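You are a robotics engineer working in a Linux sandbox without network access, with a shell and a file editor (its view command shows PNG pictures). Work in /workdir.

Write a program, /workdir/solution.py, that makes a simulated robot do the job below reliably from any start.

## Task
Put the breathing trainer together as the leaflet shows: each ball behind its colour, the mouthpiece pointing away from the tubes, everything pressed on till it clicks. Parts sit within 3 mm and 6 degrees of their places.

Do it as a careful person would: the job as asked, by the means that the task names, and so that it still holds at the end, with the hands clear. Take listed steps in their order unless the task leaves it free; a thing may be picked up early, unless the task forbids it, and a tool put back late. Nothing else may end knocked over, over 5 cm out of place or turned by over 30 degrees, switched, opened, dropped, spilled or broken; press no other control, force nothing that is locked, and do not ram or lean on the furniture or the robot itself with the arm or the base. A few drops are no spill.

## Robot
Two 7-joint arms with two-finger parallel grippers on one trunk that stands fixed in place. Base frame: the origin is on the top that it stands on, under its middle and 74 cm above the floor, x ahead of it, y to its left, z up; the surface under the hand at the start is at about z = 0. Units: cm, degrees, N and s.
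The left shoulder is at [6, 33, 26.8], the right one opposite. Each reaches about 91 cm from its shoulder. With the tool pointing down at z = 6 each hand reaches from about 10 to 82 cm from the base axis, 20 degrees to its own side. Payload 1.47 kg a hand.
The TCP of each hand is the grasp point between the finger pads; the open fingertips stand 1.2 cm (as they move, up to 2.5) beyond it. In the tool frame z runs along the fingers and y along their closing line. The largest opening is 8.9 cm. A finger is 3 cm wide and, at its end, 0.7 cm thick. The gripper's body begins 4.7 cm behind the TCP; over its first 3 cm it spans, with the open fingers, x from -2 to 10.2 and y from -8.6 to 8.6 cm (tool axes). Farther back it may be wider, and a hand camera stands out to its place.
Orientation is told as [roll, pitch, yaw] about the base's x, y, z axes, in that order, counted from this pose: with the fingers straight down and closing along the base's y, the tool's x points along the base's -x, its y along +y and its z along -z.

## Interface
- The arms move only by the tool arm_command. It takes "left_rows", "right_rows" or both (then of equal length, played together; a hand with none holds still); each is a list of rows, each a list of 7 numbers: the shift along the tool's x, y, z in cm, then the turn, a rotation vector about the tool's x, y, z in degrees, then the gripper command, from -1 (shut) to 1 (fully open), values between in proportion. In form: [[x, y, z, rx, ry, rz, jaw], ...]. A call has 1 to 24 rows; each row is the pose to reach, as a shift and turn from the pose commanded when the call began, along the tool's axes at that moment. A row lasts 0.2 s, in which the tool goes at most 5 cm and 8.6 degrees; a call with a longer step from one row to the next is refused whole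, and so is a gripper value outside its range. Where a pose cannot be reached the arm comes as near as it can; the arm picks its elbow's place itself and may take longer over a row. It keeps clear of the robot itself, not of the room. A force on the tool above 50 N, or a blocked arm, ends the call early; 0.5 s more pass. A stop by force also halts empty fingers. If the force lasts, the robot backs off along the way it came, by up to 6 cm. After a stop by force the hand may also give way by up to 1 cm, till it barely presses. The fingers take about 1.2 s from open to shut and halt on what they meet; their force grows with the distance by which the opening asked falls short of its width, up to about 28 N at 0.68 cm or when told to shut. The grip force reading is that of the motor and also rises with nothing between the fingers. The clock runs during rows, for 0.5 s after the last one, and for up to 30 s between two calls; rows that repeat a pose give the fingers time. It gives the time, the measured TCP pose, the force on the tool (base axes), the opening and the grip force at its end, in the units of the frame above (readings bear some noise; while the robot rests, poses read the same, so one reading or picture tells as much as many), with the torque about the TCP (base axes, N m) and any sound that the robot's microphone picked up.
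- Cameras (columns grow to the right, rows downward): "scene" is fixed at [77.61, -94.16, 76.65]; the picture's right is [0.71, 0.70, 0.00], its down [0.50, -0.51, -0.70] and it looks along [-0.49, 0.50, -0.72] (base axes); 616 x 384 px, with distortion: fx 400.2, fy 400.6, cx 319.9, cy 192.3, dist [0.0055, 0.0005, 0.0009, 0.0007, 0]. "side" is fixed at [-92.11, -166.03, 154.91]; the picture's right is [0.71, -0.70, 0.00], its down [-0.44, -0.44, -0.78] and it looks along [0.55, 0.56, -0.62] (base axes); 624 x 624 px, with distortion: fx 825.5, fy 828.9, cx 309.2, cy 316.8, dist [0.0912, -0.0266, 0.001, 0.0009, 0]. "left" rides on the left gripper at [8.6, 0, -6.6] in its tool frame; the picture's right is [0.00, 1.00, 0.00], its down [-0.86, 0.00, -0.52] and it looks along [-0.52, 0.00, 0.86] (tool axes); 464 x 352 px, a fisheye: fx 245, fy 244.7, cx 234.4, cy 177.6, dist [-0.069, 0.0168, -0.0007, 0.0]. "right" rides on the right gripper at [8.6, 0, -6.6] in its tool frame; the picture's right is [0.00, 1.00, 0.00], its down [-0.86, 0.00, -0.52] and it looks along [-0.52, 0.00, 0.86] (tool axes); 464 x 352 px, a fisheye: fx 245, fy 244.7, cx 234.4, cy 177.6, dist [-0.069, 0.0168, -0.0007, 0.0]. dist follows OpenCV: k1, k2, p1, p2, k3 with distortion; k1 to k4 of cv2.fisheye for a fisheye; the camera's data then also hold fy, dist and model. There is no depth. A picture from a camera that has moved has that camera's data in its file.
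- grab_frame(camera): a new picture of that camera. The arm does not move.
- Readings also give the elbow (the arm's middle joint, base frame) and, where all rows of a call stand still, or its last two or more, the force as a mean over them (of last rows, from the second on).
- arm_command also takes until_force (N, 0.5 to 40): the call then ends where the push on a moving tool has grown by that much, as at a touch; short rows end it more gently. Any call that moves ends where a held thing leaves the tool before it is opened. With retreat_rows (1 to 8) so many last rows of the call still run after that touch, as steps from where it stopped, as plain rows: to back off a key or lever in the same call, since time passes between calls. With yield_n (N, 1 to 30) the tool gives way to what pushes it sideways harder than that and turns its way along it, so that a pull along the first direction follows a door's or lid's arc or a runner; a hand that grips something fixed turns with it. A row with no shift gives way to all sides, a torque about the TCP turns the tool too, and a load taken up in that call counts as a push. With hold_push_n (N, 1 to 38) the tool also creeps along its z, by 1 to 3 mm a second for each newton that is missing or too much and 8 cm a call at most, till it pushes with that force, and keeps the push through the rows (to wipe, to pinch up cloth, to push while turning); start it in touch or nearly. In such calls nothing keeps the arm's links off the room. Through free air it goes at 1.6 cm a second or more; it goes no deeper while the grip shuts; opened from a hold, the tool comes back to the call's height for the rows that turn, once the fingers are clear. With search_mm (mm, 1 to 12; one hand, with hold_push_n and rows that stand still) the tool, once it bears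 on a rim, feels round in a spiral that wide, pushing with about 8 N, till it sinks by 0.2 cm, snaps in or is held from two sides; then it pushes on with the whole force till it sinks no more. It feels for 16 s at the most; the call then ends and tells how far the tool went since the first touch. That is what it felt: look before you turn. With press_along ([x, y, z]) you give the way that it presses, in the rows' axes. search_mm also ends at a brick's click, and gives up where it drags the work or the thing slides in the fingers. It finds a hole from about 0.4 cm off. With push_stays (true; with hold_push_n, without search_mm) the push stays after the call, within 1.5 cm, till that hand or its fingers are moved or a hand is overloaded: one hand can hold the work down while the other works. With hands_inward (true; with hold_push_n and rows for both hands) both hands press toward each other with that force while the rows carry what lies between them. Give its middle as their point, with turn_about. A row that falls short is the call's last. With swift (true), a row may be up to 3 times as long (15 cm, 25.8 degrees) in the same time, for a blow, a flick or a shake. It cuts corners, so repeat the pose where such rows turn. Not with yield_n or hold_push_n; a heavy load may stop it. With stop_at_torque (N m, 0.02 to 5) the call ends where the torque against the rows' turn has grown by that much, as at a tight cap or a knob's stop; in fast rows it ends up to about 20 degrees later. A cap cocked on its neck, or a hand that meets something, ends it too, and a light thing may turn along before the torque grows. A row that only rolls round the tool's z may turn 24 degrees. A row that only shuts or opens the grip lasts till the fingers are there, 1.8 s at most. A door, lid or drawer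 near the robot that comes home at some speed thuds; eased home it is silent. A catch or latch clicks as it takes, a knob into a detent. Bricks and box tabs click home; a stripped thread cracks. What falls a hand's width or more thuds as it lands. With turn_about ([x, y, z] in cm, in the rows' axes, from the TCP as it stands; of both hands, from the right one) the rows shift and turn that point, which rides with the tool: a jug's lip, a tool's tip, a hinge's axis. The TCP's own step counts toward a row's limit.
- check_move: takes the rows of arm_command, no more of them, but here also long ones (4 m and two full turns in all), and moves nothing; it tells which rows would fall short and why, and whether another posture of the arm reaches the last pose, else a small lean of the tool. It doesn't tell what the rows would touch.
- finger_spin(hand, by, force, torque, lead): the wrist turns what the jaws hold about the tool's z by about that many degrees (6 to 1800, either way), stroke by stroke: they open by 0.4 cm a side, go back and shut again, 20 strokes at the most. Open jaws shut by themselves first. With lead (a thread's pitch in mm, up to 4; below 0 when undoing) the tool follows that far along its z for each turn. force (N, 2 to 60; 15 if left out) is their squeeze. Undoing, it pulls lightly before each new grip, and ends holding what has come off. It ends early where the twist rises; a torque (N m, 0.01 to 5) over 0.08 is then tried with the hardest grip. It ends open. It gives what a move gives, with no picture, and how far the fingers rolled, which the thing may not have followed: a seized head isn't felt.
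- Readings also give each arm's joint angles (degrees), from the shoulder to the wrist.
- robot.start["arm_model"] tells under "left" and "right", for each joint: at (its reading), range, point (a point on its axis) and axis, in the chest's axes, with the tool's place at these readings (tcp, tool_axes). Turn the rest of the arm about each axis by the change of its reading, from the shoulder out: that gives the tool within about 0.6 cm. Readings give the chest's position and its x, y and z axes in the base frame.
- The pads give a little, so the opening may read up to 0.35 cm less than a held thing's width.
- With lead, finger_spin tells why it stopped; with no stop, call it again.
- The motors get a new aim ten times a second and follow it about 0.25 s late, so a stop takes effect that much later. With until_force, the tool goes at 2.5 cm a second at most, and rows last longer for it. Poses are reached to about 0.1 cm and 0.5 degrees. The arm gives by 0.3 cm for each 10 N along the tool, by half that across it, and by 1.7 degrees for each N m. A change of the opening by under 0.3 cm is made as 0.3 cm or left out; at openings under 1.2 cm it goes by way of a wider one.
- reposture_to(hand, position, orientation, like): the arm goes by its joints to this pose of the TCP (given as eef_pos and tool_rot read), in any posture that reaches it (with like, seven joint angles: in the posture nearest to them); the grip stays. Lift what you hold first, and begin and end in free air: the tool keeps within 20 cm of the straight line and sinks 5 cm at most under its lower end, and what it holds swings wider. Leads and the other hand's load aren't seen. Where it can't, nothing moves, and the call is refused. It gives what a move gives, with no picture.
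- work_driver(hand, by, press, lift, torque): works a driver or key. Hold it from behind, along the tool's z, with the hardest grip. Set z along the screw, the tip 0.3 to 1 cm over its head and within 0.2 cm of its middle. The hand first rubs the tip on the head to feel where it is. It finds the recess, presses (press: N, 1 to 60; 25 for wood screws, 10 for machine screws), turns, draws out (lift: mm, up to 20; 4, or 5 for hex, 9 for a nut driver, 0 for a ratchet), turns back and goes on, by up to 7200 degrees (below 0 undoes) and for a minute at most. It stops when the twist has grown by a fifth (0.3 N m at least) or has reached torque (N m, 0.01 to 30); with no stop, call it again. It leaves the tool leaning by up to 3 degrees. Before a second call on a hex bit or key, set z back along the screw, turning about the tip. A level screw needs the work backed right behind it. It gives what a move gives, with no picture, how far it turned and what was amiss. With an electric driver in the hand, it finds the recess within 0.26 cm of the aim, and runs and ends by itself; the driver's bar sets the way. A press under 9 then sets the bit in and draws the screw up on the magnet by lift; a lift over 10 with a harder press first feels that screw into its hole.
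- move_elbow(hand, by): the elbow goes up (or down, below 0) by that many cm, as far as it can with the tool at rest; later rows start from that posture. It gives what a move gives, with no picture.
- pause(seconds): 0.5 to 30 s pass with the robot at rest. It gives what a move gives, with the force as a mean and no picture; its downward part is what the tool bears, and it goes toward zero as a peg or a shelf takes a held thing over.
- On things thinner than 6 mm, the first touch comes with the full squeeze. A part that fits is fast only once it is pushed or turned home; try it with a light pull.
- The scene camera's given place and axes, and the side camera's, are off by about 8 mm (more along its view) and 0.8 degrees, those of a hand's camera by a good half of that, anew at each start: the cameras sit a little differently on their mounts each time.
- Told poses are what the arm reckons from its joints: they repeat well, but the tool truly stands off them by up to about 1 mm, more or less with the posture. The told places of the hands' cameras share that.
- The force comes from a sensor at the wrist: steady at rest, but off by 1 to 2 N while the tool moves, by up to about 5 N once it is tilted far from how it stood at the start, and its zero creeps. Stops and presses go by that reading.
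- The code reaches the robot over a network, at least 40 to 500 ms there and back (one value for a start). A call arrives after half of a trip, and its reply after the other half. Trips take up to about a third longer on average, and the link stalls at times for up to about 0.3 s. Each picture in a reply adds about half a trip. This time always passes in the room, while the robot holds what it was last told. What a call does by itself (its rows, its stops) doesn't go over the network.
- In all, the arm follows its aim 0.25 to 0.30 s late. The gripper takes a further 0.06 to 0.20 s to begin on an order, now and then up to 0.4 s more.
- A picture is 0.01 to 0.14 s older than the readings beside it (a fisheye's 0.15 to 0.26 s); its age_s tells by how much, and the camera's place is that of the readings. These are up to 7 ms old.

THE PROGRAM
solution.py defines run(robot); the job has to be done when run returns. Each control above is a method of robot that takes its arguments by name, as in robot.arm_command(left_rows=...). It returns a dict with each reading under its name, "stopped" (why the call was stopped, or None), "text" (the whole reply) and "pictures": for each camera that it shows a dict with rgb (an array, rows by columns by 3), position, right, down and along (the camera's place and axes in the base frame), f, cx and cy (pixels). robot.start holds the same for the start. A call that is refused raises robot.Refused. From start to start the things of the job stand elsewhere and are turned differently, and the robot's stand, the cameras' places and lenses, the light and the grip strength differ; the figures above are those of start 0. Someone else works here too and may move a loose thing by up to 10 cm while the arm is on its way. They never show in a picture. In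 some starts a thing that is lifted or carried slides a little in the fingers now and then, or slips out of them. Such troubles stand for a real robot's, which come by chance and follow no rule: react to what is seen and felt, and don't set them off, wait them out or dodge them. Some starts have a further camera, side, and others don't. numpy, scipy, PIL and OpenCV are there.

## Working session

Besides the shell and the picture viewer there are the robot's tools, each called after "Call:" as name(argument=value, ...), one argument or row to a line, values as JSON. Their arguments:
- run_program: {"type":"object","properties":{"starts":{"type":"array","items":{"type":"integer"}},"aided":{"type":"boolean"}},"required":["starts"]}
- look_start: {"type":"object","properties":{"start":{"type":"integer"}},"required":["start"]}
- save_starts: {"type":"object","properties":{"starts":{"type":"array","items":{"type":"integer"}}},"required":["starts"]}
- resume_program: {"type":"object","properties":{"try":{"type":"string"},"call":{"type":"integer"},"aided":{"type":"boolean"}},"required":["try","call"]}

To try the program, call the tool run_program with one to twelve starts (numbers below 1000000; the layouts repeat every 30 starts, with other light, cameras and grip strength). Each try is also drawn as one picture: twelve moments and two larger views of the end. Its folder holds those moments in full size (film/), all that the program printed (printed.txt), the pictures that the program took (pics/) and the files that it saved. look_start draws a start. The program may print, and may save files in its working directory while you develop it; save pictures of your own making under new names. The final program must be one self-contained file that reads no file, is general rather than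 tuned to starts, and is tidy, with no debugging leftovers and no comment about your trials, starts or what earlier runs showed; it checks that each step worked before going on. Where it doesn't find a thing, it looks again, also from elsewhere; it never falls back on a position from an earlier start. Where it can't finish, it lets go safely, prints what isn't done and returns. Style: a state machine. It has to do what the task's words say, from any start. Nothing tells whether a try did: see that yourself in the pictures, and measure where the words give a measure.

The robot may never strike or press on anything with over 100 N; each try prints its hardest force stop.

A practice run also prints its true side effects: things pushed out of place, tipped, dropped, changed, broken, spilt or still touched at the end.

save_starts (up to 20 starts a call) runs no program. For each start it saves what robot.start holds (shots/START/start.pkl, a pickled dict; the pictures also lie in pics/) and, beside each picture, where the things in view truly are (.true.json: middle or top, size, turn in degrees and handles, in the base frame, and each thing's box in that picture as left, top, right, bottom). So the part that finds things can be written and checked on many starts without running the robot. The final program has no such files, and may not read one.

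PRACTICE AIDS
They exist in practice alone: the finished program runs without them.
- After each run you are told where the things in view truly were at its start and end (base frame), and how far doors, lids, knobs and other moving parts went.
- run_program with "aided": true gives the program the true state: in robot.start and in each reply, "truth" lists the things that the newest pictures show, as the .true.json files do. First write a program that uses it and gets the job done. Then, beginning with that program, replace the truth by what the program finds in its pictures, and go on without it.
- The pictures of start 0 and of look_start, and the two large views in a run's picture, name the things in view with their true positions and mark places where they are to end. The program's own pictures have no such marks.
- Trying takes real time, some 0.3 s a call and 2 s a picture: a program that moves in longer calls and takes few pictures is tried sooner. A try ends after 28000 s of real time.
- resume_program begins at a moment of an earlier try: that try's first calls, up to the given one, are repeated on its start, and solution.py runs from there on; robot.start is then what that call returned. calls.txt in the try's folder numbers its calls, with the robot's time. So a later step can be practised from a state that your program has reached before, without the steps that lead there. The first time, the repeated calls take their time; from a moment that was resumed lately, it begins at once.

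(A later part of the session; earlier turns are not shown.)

View /workdir/runs/061_start322/film.png

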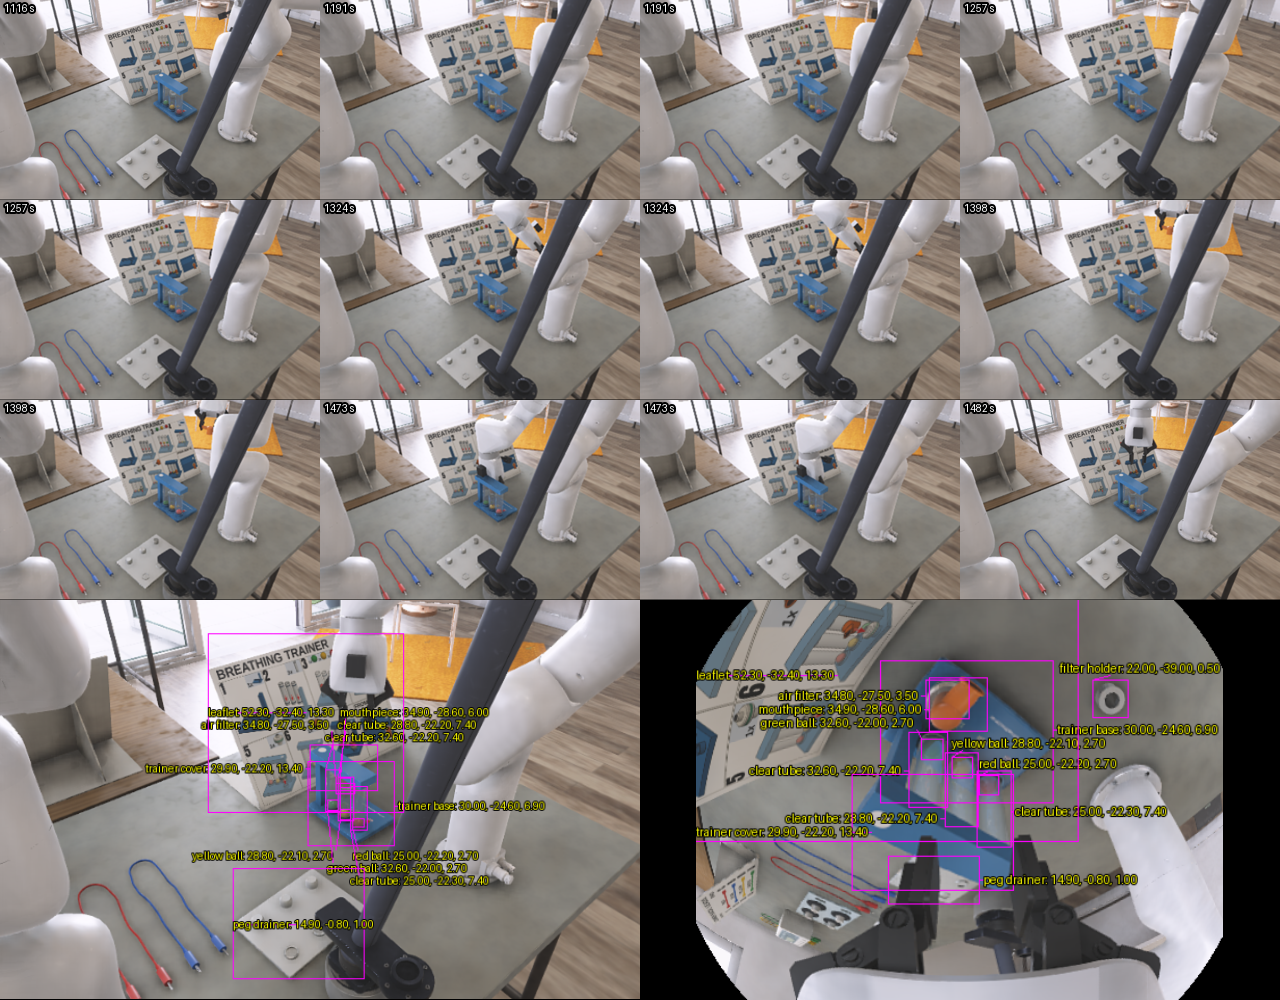

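Call:
run_program(
  starts=[330,331,332,333,334,335,336,337,338,339,340,341],
)

```text
start 330: the program ran to its end; ended at 597 s after 366 calls; force stops 0; side effects: none; picture: runs/062_start330/film.png
truly, at the start (base frame, cm): trainer base middle [25.7, -48.5, 6.9], turned -41.0 degrees; red ball middle [23.8, -30.8, 1.7], turned 169.0 degrees; yellow ball middle [26.1, -19.0, 1.7], turned 169.0 degrees; green ball middle [26.1, -26.5, 1.7], turned -137.0 degrees; clear tube middle [34.0, -20.5, 6.4], turned 169.0 degrees; clear tube middle [32.8, -26.4, 6.4], turned 169.0 degrees; clear tube middle [31.6, -32.3, 6.4], turned 169.0 degrees; trainer cover middle [45.5, -78.9, 0.9], turned 68.0 degrees; air filter middle [19.5, -65.4, 1.9], turned -168.0 degrees; mouthpiece middle [24.2, -75.7, 1.2], turned -62.0 degrees; red lead middle [38.4, -1.3, 0.2]; blue lead middle [38.5, -10.3, 0.2]; lead chart middle [59.1, 16.0, 8.9], turned -90.0 degrees; red plug middle [23.7, -3.6, 0.6], turned -90.0 degrees; red plug middle [23.7, 1.0, 0.6], turned -90.0 degrees; blue plug middle [23.7, -8.0, 0.6], turned -90.0 degrees
truly, at the end (base frame, cm): trainer base middle [25.7, -48.4, 6.9], turned -41.0 degrees; red ball middle [23.7, -43.3, 2.7], turned 14.0 degrees; yellow ball middle [26.5, -45.9, 2.7], turned -29.0 degrees; green ball middle [29.3, -48.3, 2.7], turned 168.0 degrees; clear tube middle [29.3, -48.4, 7.4], turned 123.0 degrees; clear tube middle [26.5, -45.8, 7.4], turned 93.0 degrees; clear tube middle [23.6, -43.3, 7.4], turned -177.0 degrees; trainer cover middle [27.3, -46.6, 13.4], turned -42.0 degrees; air filter middle [27.4, -53.8, 3.5], turned 46.0 degrees; mouthpiece middle [26.7, -54.6, 6.0], turned -41.0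 degrees; filter holder middle [27.0, -64.0, 0.5], turned -90.0 degrees; leaflet middle [55.4, -45.7, 13.3], turned -99.0 degrees; peg drainer middle [28.8, -25.6, 1.0], turned -102.0 degrees; blue plug middle [23.7, -12.6, 0.6], turned -90.0 degrees
All steps are made.

start 331: the program ran to its end; ended at 992 s after 608 calls; force stops 0; side effects: none; picture: runs/062_start331/film.png
truly, at the start (base frame, cm): trainer base middle [15.2, -50.3, 6.9], turned -56.0 degrees; red ball middle [26.8, -30.6, 1.7], turned 151.0 degrees; yellow ball middle [32.6, -20.1, 1.7], turned 151.0 degrees; green ball middle [29.7, -25.4, 1.7], turned 151.0 degrees; clear tube middle [39.6, -24.0, 6.4], turned 151.0 degrees; clear tube middle [36.7, -29.3, 6.4], turned 151.0 degrees; clear tube middle [33.8, -34.5, 6.4], turned 151.0 degrees; trainer cover middle [33.4, -53.0, 0.9], turned 72.0 degrees; air filter middle [19.8, -63.8, 1.9], turned 168.0 degrees; mouthpiece middle [33.2, -72.8, 1.6], turned -99.0 degrees; lead chart middle [59.1, 16.0, 8.9], turned -90.0 degrees; red lead middle [38.4, -1.3, 0.2]; filter holder middle [27.0, -64.0, 0.5], turned -90.0 degrees; blue lead middle [38.4, -10.3, 0.2]; pad board middle [30.5, 16.0, 1.4], turned -90.0 degrees; red plug middle [23.7, 1.0, 0.6], turned -90.0 degrees
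truly, at the end (base frame, cm): trainer base middle [8.2, -50.4, 6.9], turned -59.0 degrees; red ball middle [7.8, -45.0, 2.7], turned 59.0 degrees; yellow ball middle [9.7, -48.1, 2.7], turned 72.0 degrees; green ball middle [11.6, -51.5, 2.7], turned 17.0 degrees; clear tube middle [9.8, -48.2, 7.4], turned 76.0 degrees; clear tube middle [7.8, -45.0, 7.4], turned -30.0 degrees; clear tube middle [11.7, -51.5, 7.4], turned 1.0 degrees; trainer cover middle [10.3, -49.2, 13.4], turned -59.0 degrees; air filter middle [8.1, -56.1, 3.5], turned 109.0 degrees; mouthpiece middle [7.2, -56.6, 6.0], turned -58.0 degrees; filter holder middle [27.0, -64.0, 0.5], turned -90.0 degrees; peg drainer middle [33.1, -27.4, 1.0], turned -119.0 degrees
study_base: the base is not where it was
carry: the part slipped out of the fingers
pick: the tube is not where it was
pick: the tube is not where it was
pick: the tube is not where it was
pick: the tube is not where it was
pick: the tube is not where it was
find: the tube is nowhere to be seen
All steps are made.

start 332: the program ran to its end; ended at 598 s after 352 calls; force stops 0; side effects: none; picture: runs/062_start332/film.png
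truly, at the start (base frame, cm): trainer base middle [16.8, -8.2, 6.9], turned 12.0 degrees; red ball middle [21.9, 7.5, 1.7], turned -149.0 degrees; yellow ball middle [15.7, 17.8, 1.7], turned -149.0 degrees; green ball middle [18.8, 12.6, 1.7], turned -149.0 degrees; clear tube middle [22.6, 21.9, 6.4], turned -149.0 degrees; clear tube middle [25.7, 16.7, 6.4], turned -149.0 degrees; clear tube middle [28.8, 11.6, 6.4], turned -149.0 degrees; trainer cover middle [28.5, -25.0, 0.9], turned 89.0 degrees; air filter middle [2.2, -15.9, 1.9], turned 179.0 degrees; mouthpiece middle [16.4, -20.8, 1.2], turned 8.0 degrees; leaflet middle [49.9, -15.1, 13.3], turned -91.0 degrees; blue lead middle [33.5, 34.7, 0.2]; red lead middle [33.4, 43.7, 0.2]; filter holder middle [22.0, -19.0, 0.5], turned -90.0 degrees; blue plug middle [18.7, 32.4, 0.6], turned -90.0 degrees; blue plug middle [18.7, 37.0, 0.6], turned -90.0 degrees
truly, at the end (base frame, cm): trainer base middle [16.5, -8.4, 6.9], turned 10.0 degrees; red ball middle [11.2, -6.9, 2.7], turned -122.0 degrees; yellow ball middle [14.9, -6.2, 2.7], turned -62.0 degrees; green ball middle [18.7, -5.6, 2.7], turned -134.0 degrees; clear tube middle [18.7, -5.6, 7.4], turned -125.0 degrees; clear tube middle [15.0, -6.2, 7.4], turned 145.0 degrees; clear tube middle [11.2, -6.9, 7.4], turned -170.0 degrees; trainer cover middle [16.1, -6.1, 13.4], turned 10.0 degrees; air filter middle [21.7, -10.5, 3.5], turned -20.0 degrees; mouthpiece middle [21.9, -11.6, 6.0], turned 9.0 degrees; filter holder middle [22.0, -19.0, 0.5], turned -90.0 degrees; leaflet middle [49.9, -15.1, 13.3], turned -91.0 degrees; peg drainer middle [22.2, 14.6, 1.0], turned -59.0 degrees
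All steps are made. The last look could not confirm: tube behind the yellow dot, tube behind the green dot.

start 333: the program ran to its end; ended at 531 s after 352 calls; force stops 0; side effects: none; picture: runs/062_start333/film.png
truly, at the start (base frame, cm): trainer base middle [22.2, -49.2, 6.9], turned -36.0 degrees; red ball middle [28.9, -31.8, 1.7], turned 176.0 degrees; yellow ball middle [29.7, -19.8, 1.7], turned 176.0 degrees; green ball middle [30.5, -27.9, 1.7], turned 69.0 degrees; clear tube middle [37.7, -20.4, 6.4], turned 176.0 degrees; clear tube middle [37.3, -26.4, 6.4], turned 176.0 degrees; clear tube middle [36.9, -32.3, 6.4], turned 176.0 degrees; trainer cover middle [39.6, -76.0, 0.9], turned -180.0 degrees; air filter middle [38.7, -47.1, 1.9], turned -98.0 degrees; mouthpiece middle [20.6, -76.2, 1.6], turned -82.0 degrees; red lead middle [38.4, -1.3, 0.2]; blue lead middle [38.5, -10.3, 0.2]; lead chart middle [59.1, 16.0, 8.9], turned -90.0 degrees; filter holder middle [27.0, -64.0, 0.5], turned -90.0 degrees; red plug middle [23.7, 1.0, 0.6], turned -90.0 degrees; red plug middle [23.7, -3.6, 0.6], turned -90.0 degrees
truly, at the end (base frame, cm): trainer base middle [22.3, -49.4, 6.9], turned -36.0 degrees; red ball middle [19.8, -44.5, 2.7], turned 103.0 degrees; yellow ball middle [22.9, -46.8, 2.7], turned -99.0 degrees; green ball middle [25.9, -49.0, 2.7], turned 159.0 degrees; clear tube middle [25.9, -49.1, 7.4], turned 130.0 degrees; clear tube middle [22.8, -46.8, 7.4], turned -96.0 degrees; clear tube middle [19.8, -44.6, 7.4], turned 159.0 degrees; trainer cover middle [23.7, -47.5, 13.4], turned -36.0 degrees; air filter middle [24.4, -54.7, 3.5], turned -165.0 degrees; mouthpiece middle [23.8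, -55.5, 6.0], turned -37.0 degrees; filter holder middle [27.0, -64.0, 0.5], turned -90.0 degrees; peg drainer middle [33.2, -26.1, 1.0], turned -94.0 degrees; leaflet middle [56.5, -45.4, 13.3], turned -96.0 degrees
All steps are made.

start 334: the program ran to its end; ended at 697 s after 347 calls; force stops 0; side effects: none; picture: runs/062_start334/film.png
truly, at the start (base frame, cm): trainer base middle [22.8, -51.0, 6.9], turned 17.0 degrees; red ball middle [17.1, -30.8, 1.7], turned -180.0 degrees; yellow ball middle [15.2, -17.6, 1.7], turned -167.0 degrees; green ball middle [17.1, -24.8, 1.7], turned -180.0 degrees; clear tube middle [25.0, -18.8, 6.4], turned -180.0 degrees; clear tube middle [25.1, -24.8, 6.4], turned -180.0 degrees; clear tube middle [25.1, -30.8, 6.4], turned -180.0 degrees; trainer cover middle [43.9, -75.1, 0.9], turned 154.0 degrees; air filter middle [36.9, -61.5, 1.9], turned 159.0 degrees; mouthpiece middle [14.1, -71.0, 1.6], turned -95.0 degrees; red lead middle [38.4, -1.3, 0.2]; lead chart middle [59.1, 16.0, 8.9], turned -90.0 degrees; blue lead middle [38.5, -10.3, 0.2]; filter holder middle [27.0, -64.0, 0.5], turned -90.0 degrees; red plug middle [23.7, -3.6, 0.6], turned -90.0 degrees; red plug middle [23.7, 1.0, 0.6], turned -90.0 degrees
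truly, at the end (base frame, cm): trainer base middle [22.6, -50.9, 6.9], turned 17.0 degrees; red ball middle [17.2, -50.1, 2.7], turned -125.0 degrees; yellow ball middle [20.9, -49.0, 2.7], turned 27.0 degrees; green ball middle [24.4, -47.9, 2.7], turned 145.0 degrees; clear tube middle [24.5, -47.9, 7.4], turned 32.0 degrees; clear tube middle [20.9, -48.9, 7.4], turned 152.0 degrees; clear tube middle [17.2, -50.0, 7.4], turned 92.0 degrees; trainer cover middle [21.9, -48.6, 13.4], turned 16.0 degrees; air filter middle [28.1, -52.4, 3.5], turned 145.0 degrees; mouthpiece middle [28.4, -53.4, 6.0], turned 17.0 degrees; filter holder middle [27.0, -64.0, 0.5], turned -90.0 degrees; leaflet middle [58.0, -42.8, 13.3], turned -88.0 degrees; peg drainer middle [21.0, -24.8, 1.0], turned -90.0 degrees
pick: the filter is not where it was
All steps are made.

start 335: the program ran to its end; ended at 828 s after 447 calls; force stops 0; side effects: none; picture: runs/062_start335/film.png
truly, at the start (base frame, cm): trainer base middle [16.9, -15.5, 6.9], turned 76.0 degrees; red ball middle [11.2, 2.4, 1.7], turned 175.0 degrees; yellow ball middle [12.2, 14.4, 1.7], turned 175.0 degrees; green ball middle [11.7, 8.4, 1.7], turned 175.0 degrees; clear tube middle [20.1, 13.7, 6.4], turned 175.0 degrees; clear tube middle [19.6, 7.7, 6.4], turned 175.0 degrees; clear tube middle [19.1, 1.7, 6.4], turned 175.0 degrees; trainer cover middle [38.4, -10.9, 0.9], turned 78.0 degrees; air filter middle [28.9, -28.1, 1.9], turned -111.0 degrees; mouthpiece middle [11.9, -41.1, 1.2], turned 112.0 degrees; leaflet middle [54.6, -15.5, 13.3], turned -91.0 degrees; blue lead middle [33.5, 24.7, 0.2]; filter holder middle [22.0, -29.0, 0.5], turned -90.0 degrees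; red lead middle [33.4, 33.7, 0.2]; peg drainer middle [15.7, 8.1, 1.0], turned -95.0 degrees; blue plug middle [18.7, 22.4, 0.6], turned -90.0 degrees
truly, at the end (base frame, cm): trainer base middle [16.9, -15.5, 6.9], turned 76.0 degrees; red ball middle [13.4, -19.6, 2.7], turned -122.0 degrees; yellow ball middle [14.2, -16.1, 2.7], turned 101.0 degrees; green ball middle [15.3, -12.3, 2.7], turned -64.0 degrees; clear tube middle [15.2, -12.3, 7.4], turned 152.0 degrees; clear tube middle [14.3, -16.0, 7.4], turned -44.0 degrees; clear tube middle [13.4, -19.7, 7.4], turned 30.0 degrees; trainer cover middle [14.5, -15.0, 13.4], turned 76.0 degrees; air filter middle [20.9, -11.6, 3.5], turned -139.0 degrees; mouthpiece middle [22.0, -11.8, 6.0], turned 77.0 degrees; filter holder middle [22.0, -29.0, 0.5], turned -90.0 degrees; peg drainer middle [15.6, 8.0, 1.0], turned -95.0 degrees; leaflet middle [54.6, -15.5, 13.3], turned -91.0 degrees; blue plug middle [18.7, 22.4, 0.6], turned -90.0 degrees
All steps are made.

start 336: the program ran to its end; ended at 635 s after 382 calls; force stops 0; side effects: none; picture: runs/062_start336/film.png
truly, at the start (base frame, cm): trainer base middle [30.3, -47.3, 6.9], turned 95.0 degrees; red ball middle [16.9, -29.6, 1.7], turned 150.0 degrees; yellow ball middle [22.8, -19.2, 1.7], turned 150.0 degrees; green ball middle [19.8, -24.4, 1.7], turned 150.0 degrees; clear tube middle [29.8, -23.2, 6.4], turned 150.0 degrees; clear tube middle [26.8, -28.4, 6.4], turned 150.0 degrees; clear tube middle [23.8, -33.6, 6.4], turned 150.0 degrees; trainer cover middle [44.8, -69.3, 0.9], turned -88.0 degrees; air filter middle [17.1, -48.3, 1.9], turned -22.0 degrees; mouthpiece middle [27.1, -71.9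, 1.6], turned -72.0 degrees; red lead middle [38.4, -1.3, 0.2]; blue lead middle [38.4, -10.3, 0.2]; red plug middle [23.7, -3.6, 0.6], turned -90.0 degrees; blue plug middle [23.7, -8.0, 0.6], turned -90.0 degrees; red plug middle [23.7, 1.0, 0.6], turned -90.0 degrees; blue plug middle [23.7, -12.6, 0.6], turned -90.0 degrees
truly, at the end (base frame, cm): trainer base middle [30.4, -51.4, 6.9], turned -89.0 degrees; red ball middle [32.7, -46.4, 2.7], turned 68.0 degrees; yellow ball middle [32.7, -50.2, 2.7], turned -36.0 degrees; green ball middle [32.8, -54.0, 2.7], turned 27.0 degrees; clear tube middle [32.8, -54.0, 7.4], turned -89.0 degrees; clear tube middle [32.7, -50.2, 7.4], turned -149.0 degrees; clear tube middle [32.7, -46.4, 7.4], turned 122.0 degrees; trainer cover middle [32.8, -51.3, 13.4], turned -89.0 degrees; air filter middle [27.5, -56.2, 3.5], turned -141.0 degrees; mouthpiece middle [26.4, -56.3, 6.0], turned -90.0 degrees; filter holder middle [27.0, -64.0, 0.5], turned -90.0 degrees; leaflet middle [51.3, -36.9, 13.3], turned -88.0 degrees; peg drainer middle [23.3, -26.4, 1.0], turned -120.0 degrees
All steps are made. The last look could not confirm: tube behind the yellow dot, tube behind the green dot.

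start 337: the program ran to its end; ended at 630 s after 399 calls; force stops 0; side effects: none; picture: runs/062_start337/film.png
truly, at the start (base frame, cm): trainer base middle [30.0, -4.5, 6.9], turned 179.0 degrees; red ball middle [23.0, 6.0, 1.7], turned 180.0 degrees; yellow ball middle [23.0, 18.0, 1.7], turned 180.0 degrees; green ball middle [23.0, 12.0, 1.7], turned 180.0 degrees; clear tube middle [31.0, 18.0, 6.4], turned 180.0 degrees; clear tube middle [31.0, 12.0, 6.4], turned 180.0 degrees; clear tube middle [31.0, 6.0, 6.4], turned 180.0 degrees; trainer cover middle [38.2, -24.1, 0.9], turned -104.0 degrees; air filter middle [11.5, -7.5, 1.9], turned -80.0 degrees; mouthpiece middle [21.4, -16.3, 1.2], turned 101.0 degrees; leaflet middle [59.3, -19.5, 13.3], turned -92.0 degrees; peg drainer middle [27.0, 12.0, 1.0], turned -90.0 degrees; blue lead middle [38.5, 29.7, 0.2]; blue plug middle [23.7, 27.4, 0.6], turned -90.0 degrees; filter holder middle [27.0, -24.0, 0.5], turned -90.0 degrees; blue plug middle [23.7, 32.0, 0.6], turned -90.0 degrees
truly, at the end (base frame, cm): trainer base middle [29.8, -4.4, 6.9], turned 179.0 degrees; red ball middle [34.8, -6.9, 2.7], turned 34.0 degrees; yellow ball middle [31.0, -6.8, 2.7], turned 162.0 degrees; green ball middle [27.1, -6.7, 2.7], turned 165.0 degrees; clear tube middle [30.9, -6.8, 7.4], turned -2.0 degrees; clear tube middle [34.7, -6.8, 7.4], turned 149.0 degrees; clear tube middle [27.1, -6.7, 7.4], turned 164.0 degrees; trainer cover middle [29.8, -6.8, 13.4], turned 179.0 degrees; air filter middle [25.1, -1.3, 3.5], turned 9.0 degrees; mouthpiece middle [25.1, -0.2, 6.0], turned 179.0 degrees; peg drainer middle [27.0, 11.9, 1.0], turned -90.0 degrees; filter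 holder middle [27.0, -24.0, 0.5], turned -90.0 degrees; blue plug middle [23.7, 27.4, 0.6], turned -90.0 degrees; leaflet middle [59.3, -19.5, 13.3], turned -92.0 degrees; blue lead middle [38.5, 29.7, 0.2]; blue plug middle [23.7, 32.0, 0.6], turned -90.0 degrees
All steps are made.

start 338: the program ran to its end; ended at 563 s after 366 calls; force stops 0; side effects: none; picture: runs/062_start338/film.png
truly, at the start (base frame, cm): trainer base middle [23.1, -46.0, 6.9], turned -63.0 degrees; red ball middle [26.9, -26.8, 1.7], turned 171.0 degrees; yellow ball middle [28.8, -15.0, 1.7], turned 171.0 degrees; green ball middle [27.9, -20.9, 1.7], turned 171.0 degrees; clear tube middle [36.7, -16.3, 6.4], turned 171.0 degrees; clear tube middle [35.8, -22.2, 6.4], turned 171.0 degrees; clear tube middle [34.8, -28.1, 6.4], turned 171.0 degrees; trainer cover middle [38.7, -56.2, 0.9], turned -81.0 degrees; air filter middle [17.5, -65.1, 1.9], turned -111.0 degrees; mouthpiece middle [24.6, -70.4, 1.2], turned -117.0 degrees; blue lead middle [38.5, -5.3, 0.2]; red lead middle [38.4, 3.7, 0.2]; peg drainer middle [31.8, -21.6, 1.0], turned -99.0 degrees; blue plug middle [23.7, -7.6, 0.6], turned -90.0 degrees; blue plug middle [23.7, -3.0, 0.6], turned -90.0 degrees; red plug middle [23.7, 1.4, 0.6], turned -90.0 degrees
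truly, at the end (base frame, cm): trainer base middle [23.3, -46.0, 6.9], turned -64.0 degrees; red ball middle [23.3, -40.6, 2.7], turned -120.0 degrees; yellow ball middle [25.0, -43.9, 2.7], turned -67.0 degrees; green ball middle [26.7, -47.3, 2.7], turned 126.0 degrees; clear tube middle [26.7, -47.3, 7.4], turned 87.0 degrees; clear tube middle [25.0, -43.9, 7.4], turned 70.0 degrees; clear tube middle [23.3, -40.5, 7.4], turned -169.0 degrees; trainer cover middle [25.5, -44.9, 13.4], turned -63.0 degrees; air filter middle [22.8, -51.6, 3.5], turned 140.0 degrees; mouthpiece middle [21.8, -52.1, 6.0], turned -63.0 degrees; filter holder middle [27.0, -59.0, 0.5], turned -90.0 degrees; leaflet middle [55.2, -50.9, 13.3], turned -86.0 degrees; peg drainer middle [31.8, -21.6, 1.0], turned -99.0 degrees
All steps are made.

start 339: the program ran to its end; ended at 618 s after 331 calls; force stops 0; side effects: none; picture: runs/062_start339/film.png
truly, at the start (base frame, cm): trainer base middle [22.6, -32.0, 6.9], turned 85.0 degrees; red ball middle [16.5, -17.9, 1.7], turned -159.0 degrees; yellow ball middle [12.2, -6.7, 1.7], turned -159.0 degrees; green ball middle [14.7, -15.4, 1.7], turned -11.0 degrees; clear tube middle [19.7, -3.8, 6.4], turned -159.0 degrees; clear tube middle [21.8, -9.4, 6.4], turned -159.0 degrees; clear tube middle [24.0, -15.0, 6.4], turned -159.0 degrees; trainer cover middle [36.3, -60.5, 0.9], turned -17.0 degrees; air filter middle [33.0, -28.7, 1.9], turned 46.0 degrees; mouthpiece middle [20.1, -60.1, 1.6], turned -52.0 degrees; leaflet middle [53.1, -25.3, 13.3], turned -95.0 degrees; blue lead middle [33.5, 4.7, 0.2]; red lead middle [33.4, 13.7, 0.2]; filter holder middle [22.0, -49.0, 0.5], turned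 -90.0 degrees; blue plug middle [18.7, 2.4, 0.6], turned -90.0 degrees; peg drainer middle [18.1, -10.9, 1.0], turned -69.0 degrees
truly, at the end (base frame, cm): trainer base middle [22.3, -32.2, 6.9], turned 85.0 degrees; red ball middle [19.5, -36.8, 2.7], turned 86.0 degrees; yellow ball middle [19.9, -33.1, 2.7], turned -145.0 degrees; green ball middle [20.3, -29.2, 2.7], turned -7.0 degrees; clear tube middle [20.2, -29.3, 7.4], turned -155.0 degrees; clear tube middle [19.8, -33.1, 7.4], turned 160.0 degrees; clear tube middle [19.5, -36.8, 7.4], turned 99.0 degrees; trainer cover middle [19.9, -32.0, 13.4], turned 85.0 degrees; air filter middle [25.7, -27.7, 3.5], turned 101.0 degrees; mouthpiece middle [26.8, -27.8, 6.0], turned 85.0 degrees; filter holder middle [22.0, -49.0, 0.5], turned -90.0 degrees; peg drainer middle [18.2, -10.9, 1.0], turned -69.0 degrees; leaflet middle [53.1, -25.3, 13.3], turned -95.0 degrees; blue plug middle [18.7, 2.4, 0.6], turned -90.0 degrees; blue lead middle [33.5, 4.7, 0.2]; blue plug middle [18.7, 7.0, 0.6], turned -90.0 degrees
All steps are made.

start 340: the program ran to its end; ended at 584 s after 343 calls; force stops 0; side effects: none; picture: runs/062_start340/film.png
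truly, at the start (base frame, cm): trainer base middle [36.4, -42.7, 6.9], turned 14.0 degrees; red ball middle [18.7, -28.0, 1.7], turned -175.0 degrees; yellow ball middle [17.8, -16.0, 1.7], turned -175.0 degrees; green ball middle [18.3, -22.0, 1.7], turned -175.0 degrees; clear tube middle [25.8, -15.4, 6.4], turned -175.0 degrees; clear tube middle [26.2, -21.4, 6.4], turned -175.0 degrees; clear tube middle [26.7, -27.4, 6.4], turned -175.0 degrees; trainer cover middle [35.8, -64.9, 0.9], turned -112.0 degrees; air filter middle [21.7, -43.4, 1.9], turned -31.0 degrees; mouthpiece middle [27.2, -65.8, 1.6], turned -77.0 degrees; blue lead middle [38.5, -0.3, 0.2]; blue plug middle [23.7, -2.6, 0.6], turned -90.0 degrees; red lead middle [38.4, 8.7, 0.2]; blue plug middle [23.7, 2.0, 0.6], turned -90.0 degrees; red plug middle [23.7, 6.4, 0.6], turned -90.0 degrees; peg drainer middle [22.2, -21.7, 1.0], turned -85.0 degrees
truly, at the end (base frame, cm): trainer base middle [36.8, -42.6, 6.9], turned 13.0 degrees; red ball middle [31.5, -41.4, 2.7], turned -121.0 degrees; yellow ball middle [35.2, -40.5, 2.7], turned -143.0 degrees; green ball middle [38.9, -39.6, 2.7], turned 139.0 degrees; clear tube middle [38.9, -39.7, 7.4], turned 177.0 degrees; clear tube middle [35.2, -40.5, 7.4], turned 133.0 degrees; clear tube middle [31.5, -41.4, 7.4], turned -3.0 degrees; trainer cover middle [36.3, -40.3, 13.4], turned 13.0 degrees; air filter middle [42.2, -44.5, 3.5], turned -49.0 degrees; mouthpiece middle [42.4, -45.5, 6.0], turned 14.0 degrees; leaflet middle [59.5, -33.0, 13.3], turned -92.0 degrees; filter holder middle [27.0, -54.0, 0.5], turned -90.0 degrees; peg drainer middle [22.2, -21.7, 1.0], turned -85.0 degrees
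All steps are made.

start 341: the program ran to its end; ended at 613 s after 389 calls; force stops 0; side effects: none; picture: runs/062_start341/film.png
truly, at the start (base frame, cm): trainer base middle [26.7, -46.2, 6.9], turned -6.0 degrees; red ball middle [18.6, -33.6, 1.7], turned -172.0 degrees; yellow ball middle [17.0, -21.7, 1.7], turned -172.0 degrees; green ball middle [17.8, -27.6, 1.7], turned -172.0 degrees; clear tube middle [24.9, -20.6, 6.4], turned -172.0 degrees; clear tube middle [25.7, -26.6, 6.4], turned -172.0 degrees; clear tube middle [26.5, -32.5, 6.4], turned -172.0 degrees; trainer cover middle [40.5, -73.6, 0.9], turned 104.0 degrees; air filter middle [12.1, -54.1, 1.9], turned 40.0 degrees; mouthpiece middle [26.3, -72.4, 1.2], turned 36.0 degrees; red lead middle [38.4, -1.3, 0.2]; blue lead middle [38.4, -10.3, 0.2]; lead chart middle [59.1, 16.0, 8.9], turned -90.0 degrees; red plug middle [23.7, -3.6, 0.6], turned -90.0 degrees; red plug middle [23.7, 1.0, 0.6], turned -90.0 degrees; blue plug middle [23.7, -8.0, 0.6], turned -90.0 degrees
truly, at the end (base frame, cm): trainer base middle [27.1, -46.5, 6.9], turned -8.0 degrees; red ball middle [22.5, -43.4, 2.7], turned -74.0 degrees; yellow ball middle [26.3, -44.0, 2.7], turned 80.0 degrees; green ball middle [30.0, -44.4, 2.7], turned 151.0 degrees; clear tube middle [30.1, -44.4, 7.4], turned 97.0 degrees; clear tube middle [26.3, -43.9, 7.4], turned -158.0 degrees; clear tube middle [22.5, -43.4, 7.4], turned 171.0 degrees; trainer cover middle [27.4, -44.1, 13.4], turned -7.0 degrees; air filter middle [31.4, -50.1, 3.5], turned 18.0 degrees; mouthpiece middle [31.3, -51.1, 6.0], turned -8.0 degrees; filter holder middle [27.0, -64.0, 0.5], turned -90.0 degrees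; leaflet middle [58.4, -46.6, 13.3], turned -90.0 degrees; peg drainer middle [21.7, -27.1, 1.0], turned -82.0 degrees; blue plug middle [23.7, -12.6, 0.6], turned -90.0 degrees
All steps are made.
```

```bash
cd /workdir; python3 dev/sum.py 062 200; awk '/slipped/{f=1} f' runs/062_start331/log.txt | grep -v "^CHOOSE\|^RECOVER" | head -150 | cut -c1-170
```

```text
062_start330 F | tub t0.12 P0.01* | tub t0.07 P-0.02* | tub t0.13 P0.01* | red | yel | gre | cov t0.12 P0.04* V | fil t0.16 P0.06* V | mou> | mou t0.57 SLID P0.08* END
062_start331 !!base is not where it was@36 F F | tub F | tub t0.06 P-0.05* | tub t-0.01 P-0.08* F | tub !!tube is not where it was@190 F | tub !!tube is not where it was@212 F | tub !!tube is not where it was@231 
062_start332 F | tub t0.13 P0.03* | tub t0.10 P-0.01* | tub t0.13 P0.01* | red | yel | gre | cov t0.15 P0.02* | fil t0.19 P0.07* V | mou> | mou t0.57 SLID P0.05* END
062_start333 F | tub t0.11 P-0.00* | tub t0.10 P0.02* | tub t0.11 P0.04* | red | yel SLID | gre | cov t0.46 t0.16 P0.07* | fil t0.15 P0.05* | mou t0.52 SLID P0.64 P0.55 P0.59 P10.00* END
062_start334 F | tub t0.63 t0.06 P-0.01* | tub t0.09 P-0.00* | tub t0.65 t0.09 P0.01* | red | yel | gre | cov t0.13 P0.04* | fil !!filter is not where it was@268 F | fil t0.17 P0.06* | mou t0.60 SLID P0.04* END
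062_start335 F | tub t0.69 t0.11 P-0.07* | tub t0.67 t0.08 P-0.02* | tub t0.05 P-0.02* | red | yel | gre | cov SLID t0.13 P0.03* V | fil t0.14 P0.00* V | mou> V | mou> | mou> | mou> | mou SLID t0.51 P0.03* END
062_start336 F | bas> V | bas> | tub t0.11 P0.03* | tub t0.68 t0.11 P0.05* | tub t0.12 P0.02* | red | yel | gre | cov t0.61 t0.16 !!POP@292 P0.05* P16.79 | fil t1.15 t0.17 P0.08* | mou t0.57 SLID P0.04* END
062_start337 F | tub t0.11 P0.01* | tub t0.09 P-0.02* F | tub t0.08 P-0.02* | red | yel | gre | cov t0.13 P0.00* | fil SLID t0.34 P0.24* V | mou> | mou> SLID | mou SLID t0.56 SLID P0.01* END
062_start338 F | tub t0.09 P-0.02* | tub t0.12 P0.00* | tub t0.61 t0.10 P-0.01* | red | yel | gre | cov t0.46 t0.14 P0.05* | fil t0.19 P0.08* V | mou> | mou t0.58 SLID P0.03* END
062_start339 F | tub t0.66 t0.07 P-0.04* | tub t0.06 P-0.02* | tub t0.10 P0.01* | red | yel | gre | cov t0.12 P0.00* | fil t0.13 P0.03* | mou t0.60 SLID P0.05* END
062_start340 F | tub t0.08 P-0.06* | tub t0.09 P-0.07* | tub t0.12 P-0.01* | red SLID | yel | gre | cov t0.51 t0.19 P0.12* | fil t0.15 P0.05* | mou t0.96 t0.89 SLID t0.52 SLID P0.02* END
062_start341 F | tub t0.06 P-0.05* | tub t0.09 P0.02* | tub t0.13 P0.03* | red | yel | gre | cov t0.48 t0.60 t0.17 P0.18 P0.07* F | fil t0.16 P0.05* V | mou> | mou t0.57 SLID P-0.01* END
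   !! Trouble the part slipped out of the fingers | call 76 tool [7.59 -45.23 26.84] gap 0.0 stopped (right hand): the held thing left the tool; the commanded pose is now
CHECK call 77 t 140.1 cpu 37
   track base True 0.97/209 0.97/209 at [8.09 -50.50 6.85]
   inseat tube behind the red dot False -0.00/98 [0.00 0.00 0.00 0.00 0.00 -0.00] at [7.56 -45.07 7.40]
   track base True 0.73/220 0.73/219 at [8.07 -50.50 6.85]
   inseat tube behind the red dot False 0.00/93 [-0.00 0.00 0.00 0.00 0.00 -0.00] at [7.54 -45.07 7.40]
STUDY_SEAT call 83 t None cpu 38
   track base True 0.98/191 0.90/407 0.90/407 at [8.07 -50.52 6.85]
   stuck 2 views [0.10 0.08 0.07 0.06 0.06]  []
FIND call 89 t None cpu 39
   spot tube 2 views [0.93 0.91 0.67 0.38 0.33]  []
   plan ('tube', True, 'lean 22>22 cost 1.9', '[36.79 -29.19 0.65]', '[7.54 -45.09 1.65]')
PICK call 96 t None cpu 45
   track tube True 0.63/38 at [36.84 -29.21 6.40]
   track tube True 0.87/53 0.77/91 0.78/91 at [36.83 -29.25 6.40]
   closed 2.8 27.8 [0.1, -0.4, 0.0]
   hold0 0.91/33 0.82 bias [-0.13 0.12 -0.08 0.17 -0.09 -0.07] at [36.87 -29.11 6.35]
CARRY call 109 t 187.2 cpu 45
   hold same 0.88 at [36.73 -29.14 21.61] n 111
ALIGN call 115 t 193.4 cpu 46
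   hold same 0.92 at [7.58 -45.16 21.73] n 117
   track base True 0.89/116 0.89/116 at [8.08 -50.53 6.85]
   hold same 0.94 at [7.69 -45.02 9.40] n 120
   track base True 0.95/166 0.95/282 0.93/283 at [8.06 -50.51 6.85]
FEEL call 120 t None cpu 46
   bear 0 short [-0.08 -0.10 0.06] cop [0.70 0.25] F [-0.2, 1.1, 7.1]  n 124
PRESS_ON call 124 t 208.3 cpu 46
   sink True [0.21 14.90] short [-0.10 -0.12 -0.05] F [0.4, -0.4, 0.3] ['heard: snap'] n 125
   plan ('tube', True, 'lean 11>11 cost 1.2', '[39.79 -24.00 0.65]', '[9.52 -48.32 1.65]')
PICK call 127 t 213.6 cpu 52
   track tube True 0.50/36 at [39.62 -24.02 6.40]
   track tube True 0.85/54 0.71/90 0.71/90 at [39.64 -24.05 6.40]
   closed 2.72 27.8 [-0.4, -0.3, 0.0]
   hold0 0.96/62 0.89 bias [-0.07 0.07 -0.08 -0.52 0.07 0.10] at [39.70 -23.85 6.36]
CARRY call 140 t 240.6 cpu 53
   hold same 0.93 at [39.72 -23.88 21.67] n 142
ALIGN call 143 t 244.3 cpu 53
   hold same 0.54 at [9.67 -48.29 21.72] n 145
   track base True 0.90/160 0.89/159 at [8.12 -50.45 6.85]
   hold same 0.54 at [9.74 -48.13 9.47] n 148
   track base True 0.68/174 0.84/333 0.84/333 at [8.12 -50.45 6.85]
FEEL call 148 t None cpu 53
   bear 0 short [-0.02 -0.03 -0.01] cop [0.64 -1.30] F [-1.4, 2.4, 7.3]  n 154
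PRESS_ON call 154 t 260.0 cpu 53
   sink True [0.15 14.70] short [0.02 -0.10 -0.08] F [-1.6, 2.9, 3.6] ['heard: snap'] n 155
FIND call 158 t 266.1 cpu 53
   spot tube 2 views [0.89 0.86 0.67 0.60 0.42]  []
   spot tube 2 views [1.00 1.00 1.00 1.00 1.00]  []
   spot tube 2 views [0.89 0.87 0.68 0.67 0.63]  []
   spot tube 2 views [1.00 1.00 1.00 1.00 1.00]  ['at [39.09 -14.72 6.40]']
   plan ('tube', True, 'lean 11>11 cost 1.3', '[39.09 -14.72 0.65]', '[11.58 -51.48 1.65]')
PICK call 186 t None cpu 63
   track tube False 0.16/37 at [39.09 -14.72 6.40]
   !! Trouble the tube is not where it was | call 190 tool [39.14 -14.78 26.76] gap 4.45 None None
FIND call 190 t None cpu 63
   spot tube 6 views [1.00 0.99 0.98 0.98 0.98]  ['at [32.83 -20.12 6.40]']
   plan ('tube', True, 'lean 11>11 cost 1.3', '[32.83 -20.12 0.65]', '[11.58 -51.48 1.65]')
PICK call 208 t None cpu 76
   track tube False 0.05/37 at [32.83 -20.12 6.40]
   !! Trouble the tube is not where it was | call 212 tool [32.89 -20.04 26.75] gap 4.45 None None
FIND call 212 t None cpu 76
   spot tube 1 views [0.76 0.76 0.15 0.15 0.15]  []
   spot tube 1 views [1.00 0.99 0.99 0.68 0.47]  []
   spot tube 1 views [0.98 0.98 0.80 0.61 0.19]  []
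   spot tube 1 views [0.98 0.95 0.76 0.76 0.76]  ['at [25.12 -63.35 6.40]']
   plan ('tube', True, 'lean 11>11 cost 1.3', '[25.12 -63.35 0.65]', '[11.58 -51.48 1.65]')
PICK call 227 t None cpu 84
   track tube False 0.14/37 at [25.12 -63.35 6.40]
   !! Trouble the tube is not where it was | call 231 tool [25.09 -63.27 26.81] gap 4.45 None None
FIND call 231 t None cpu 84
   spot tube 1 views [0.27 0.18 0.17 0.15 0.14]  []
   spot tube 1 views [1.00 1.00 0.28 0.27 0.25]  []
   spot tube 1 views [1.00 0.78 0.24 0.20 0.19]  []
   spot tube 1 views [0.09 0.05 0.00 0.00 0.00]  []
   spot tube 1 views [0.87 0.87 0.78 0.73 0.62]  ['at [31.36 -62.73 6.40]', 'at [33.46 -52.22 3.15]']
   plan ('tube', True, 'lean 11>11 cost 1.3', '[31.36 -62.73 0.65]', '[11.58 -51.48 1.65]')
PICK call 247 t None cpu 94
   track tube False 0.08/36 at [31.36 -62.73 6.40]
   !! Trouble the tube is not where it was | call 251 tool [31.41 -62.69 26.76] gap 4.45 None None
FIND call 251 t None cpu 94
   spot tube 1 views [0.54 0.15 0.12 0.11 0.11]  []
   spot tube 1 views [1.00 1.00 1.00 0.99 0.32]  []
   spot tube 1 views [0.98 0.30 0.29 0.28 0.27]  []
   spot tube 1 views [0.28 0.18 0.18 0.17 0.16]  []
   spot tube 1 views [0.36 0.33 0.28 0.23 0.23]  []
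   spot tube 1 views [0.00 0.00 0.00 0.00 0.00]  []
   spot tube 1 views [0.00 0.00 0.00 0.00 0.00]  []
   spot tube 1 views [0.56 0.53 0.20 0.19 0.19]  ['at [45.16 -7.19 6.40]']
   plan ('tube', True, 'lean 11>11 cost 1.3', '[45.16 -7.19 0.65]', '[11.58 -51.48 1.65]')
PICK call 278 t None cpu 105
   track tube False 0.17/36 at [45.16 -7.19 6.40]
   !! Trouble the tube is not where it was | call 282 tool [45.23 -7.19 26.78] gap 4.45 None None
FIND call 282 t None cpu 105
   spot tube 1 views [0.00 0.00 0.00 0.00 0.00]  []
   spot tube 1 views [0.07 0.07 0.07 0.06 0.06]  []
   spot tube 1 views [0.30 0.27 0.25 0.23 0.20]  []
   spot tube 1 views [0.13 0.13 0.13 0.12 0.11]  []
   spot tube 1 views [0.27 0.27 0.22 0.19 0.17]  []
   !! Trouble the tube is nowhere to be seen | call 300 tool [29.55 24.69 28.40] gap 4.45 None None
FIND call 300 t None cpu 106
   spot tube 2 views [0.94 0.94 0.33 0.31 0.31]  []
   spot tube 2 views [1.00 1.00 1.00 1.00 1.00]  []
   spot tube 2 views [0.80 0.80 0.79 0.78 0.76]  ['at [2.34 -50.47 2.81]']
VERIFY call 320 t None cpu 110
   spot tube 3 views [0.18 0.10 0.08 0.07 0.07]  []
   study tube True 3 views [0.71 0.68 0.66 0.64 0.47]  at [2.29 -50.43 2.81]
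   plan ('tube', False, 'lean 11>16 cost 18.6', '[-1.67 -54.59 2.86]', '[21.12 -49.98 1.35]')
PICK call 329 t None cpu 123
   track tube True 0.66/49 at [2.41 -50.52 2.81]
   track tube True 0.78/54 0.76/105 0.68/102 at [2.38 -50.34 2.81]
   closed 2.72 27.8 [-0.3, 0.2, 0.0]
   hold0 0.49/55 0.33 bias [-0.16 0.07 0.02 0.05 1.53 0.24] at [2.45 -50.36 2.77]
CARRY call 342 t 588.8 cpu 123
   hold same 0.23 at [2.50 -50.36 17.40] n 344
SET_DOWN call 345 t 592.0 cpu 123
   hold same 0.37 at [24.15 -45.00 17.35] n 347
   hold same 0.40 at [23.94 -45.08 3.26] n 350
   plan ('tube', False, 'lean 31>59 cost 11.6', '[21.12 -49.98 1.35]', '[24.00 -51.00 0.00]')
PICK call 354 t 608.6 cpu 140
   track tube True 0.61/130 at [24.20 -45.18 1.35]
   track tube True 0.61/175 0.69/306 0.71/305 at [24.20 -45.15 1.35]
   closed 2.8 27.7 [0.1, -0.2, 0.5]
   hold0 0.82/66 0.68 bias [0.14 0.08 -0.11 -0.01 -0.13 0.02] at [24.32 -45.17 1.33]
CARRY call 368 t 646.4 cpu 140
   hold same 0.93 at [24.34 -45.15 17.35] n 370
SET_DOWN call 372 t 652.5 cpu 141
   hold same 0.91 at [24.11 -50.91 21.74] n 374
   hold same 0.93 at [24.14 -50.93 7.69] n 377
   plan ('tube', True, 'lean 11>11 cost 1.2', '[24.00 -51.00 0.00]', '[11.58 -51.48 1.65]')
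PICK call 381 t 668.0 cpu 150
   track tube True 0.72/36 at [24.11 -51.04 5.75]
   track tube True 0.89/55 0.82/91 0.82/91 at [24.11 -51.04 5.75]
   closed 2.8 27.9 [-0.5, 0.0, 0.1]
   hold0 0.97/63 0.96 bias [0.01 0.08 -0.15 -0.33 0.13 0.06] at [24.24 -50.98 5.72]
CARRY call 394 t 696.7 cpu 150
   hold same 0.96 at [24.16 -50.87 21.77] n 396
ALIGN call 397 t 699.2 cpu 150
   hold same 0.94 at [11.72 -51.42 21.72] n 399
   track base True 1.00/149 1.00/149 at [8.27 -50.44 6.85]
   hold same 0.88 at [11.88 -51.49 9.46] n 402
   track base True 0.88/178 0.95/329 0.95/330 at [8.27 -50.47 6.85]
FEEL call 402 t None cpu 150
   bear 0 short [-0.04 -0.02 0.03] cop [0.27 0.04] F [-1.6, 1.2, 7.3]  n 407
PRESS_ON call 407 t 714.2 cpu 150
   sink True [0.18 14.70] short [0.05 -0.13 -0.03] F [-1.8, 0.0, 1.3] ['heard: snap'] n 408
   plan ('red ball', True, 'lean 11>11 cost 3.4', '[26.91 -30.55 1.70]', '[7.78 -45.03 14.20]')
PICK call 410 t 719.5 cpu 152
   track red ball True 1.00/25 at [26.85 -30.58 1.70]
   track red ball True 1.00/44 1.00/69 1.00/69 at [26.88 -30.58 1.70]
   closed 2.08 27.7 [-0.2, -0.2, 0.0]
```

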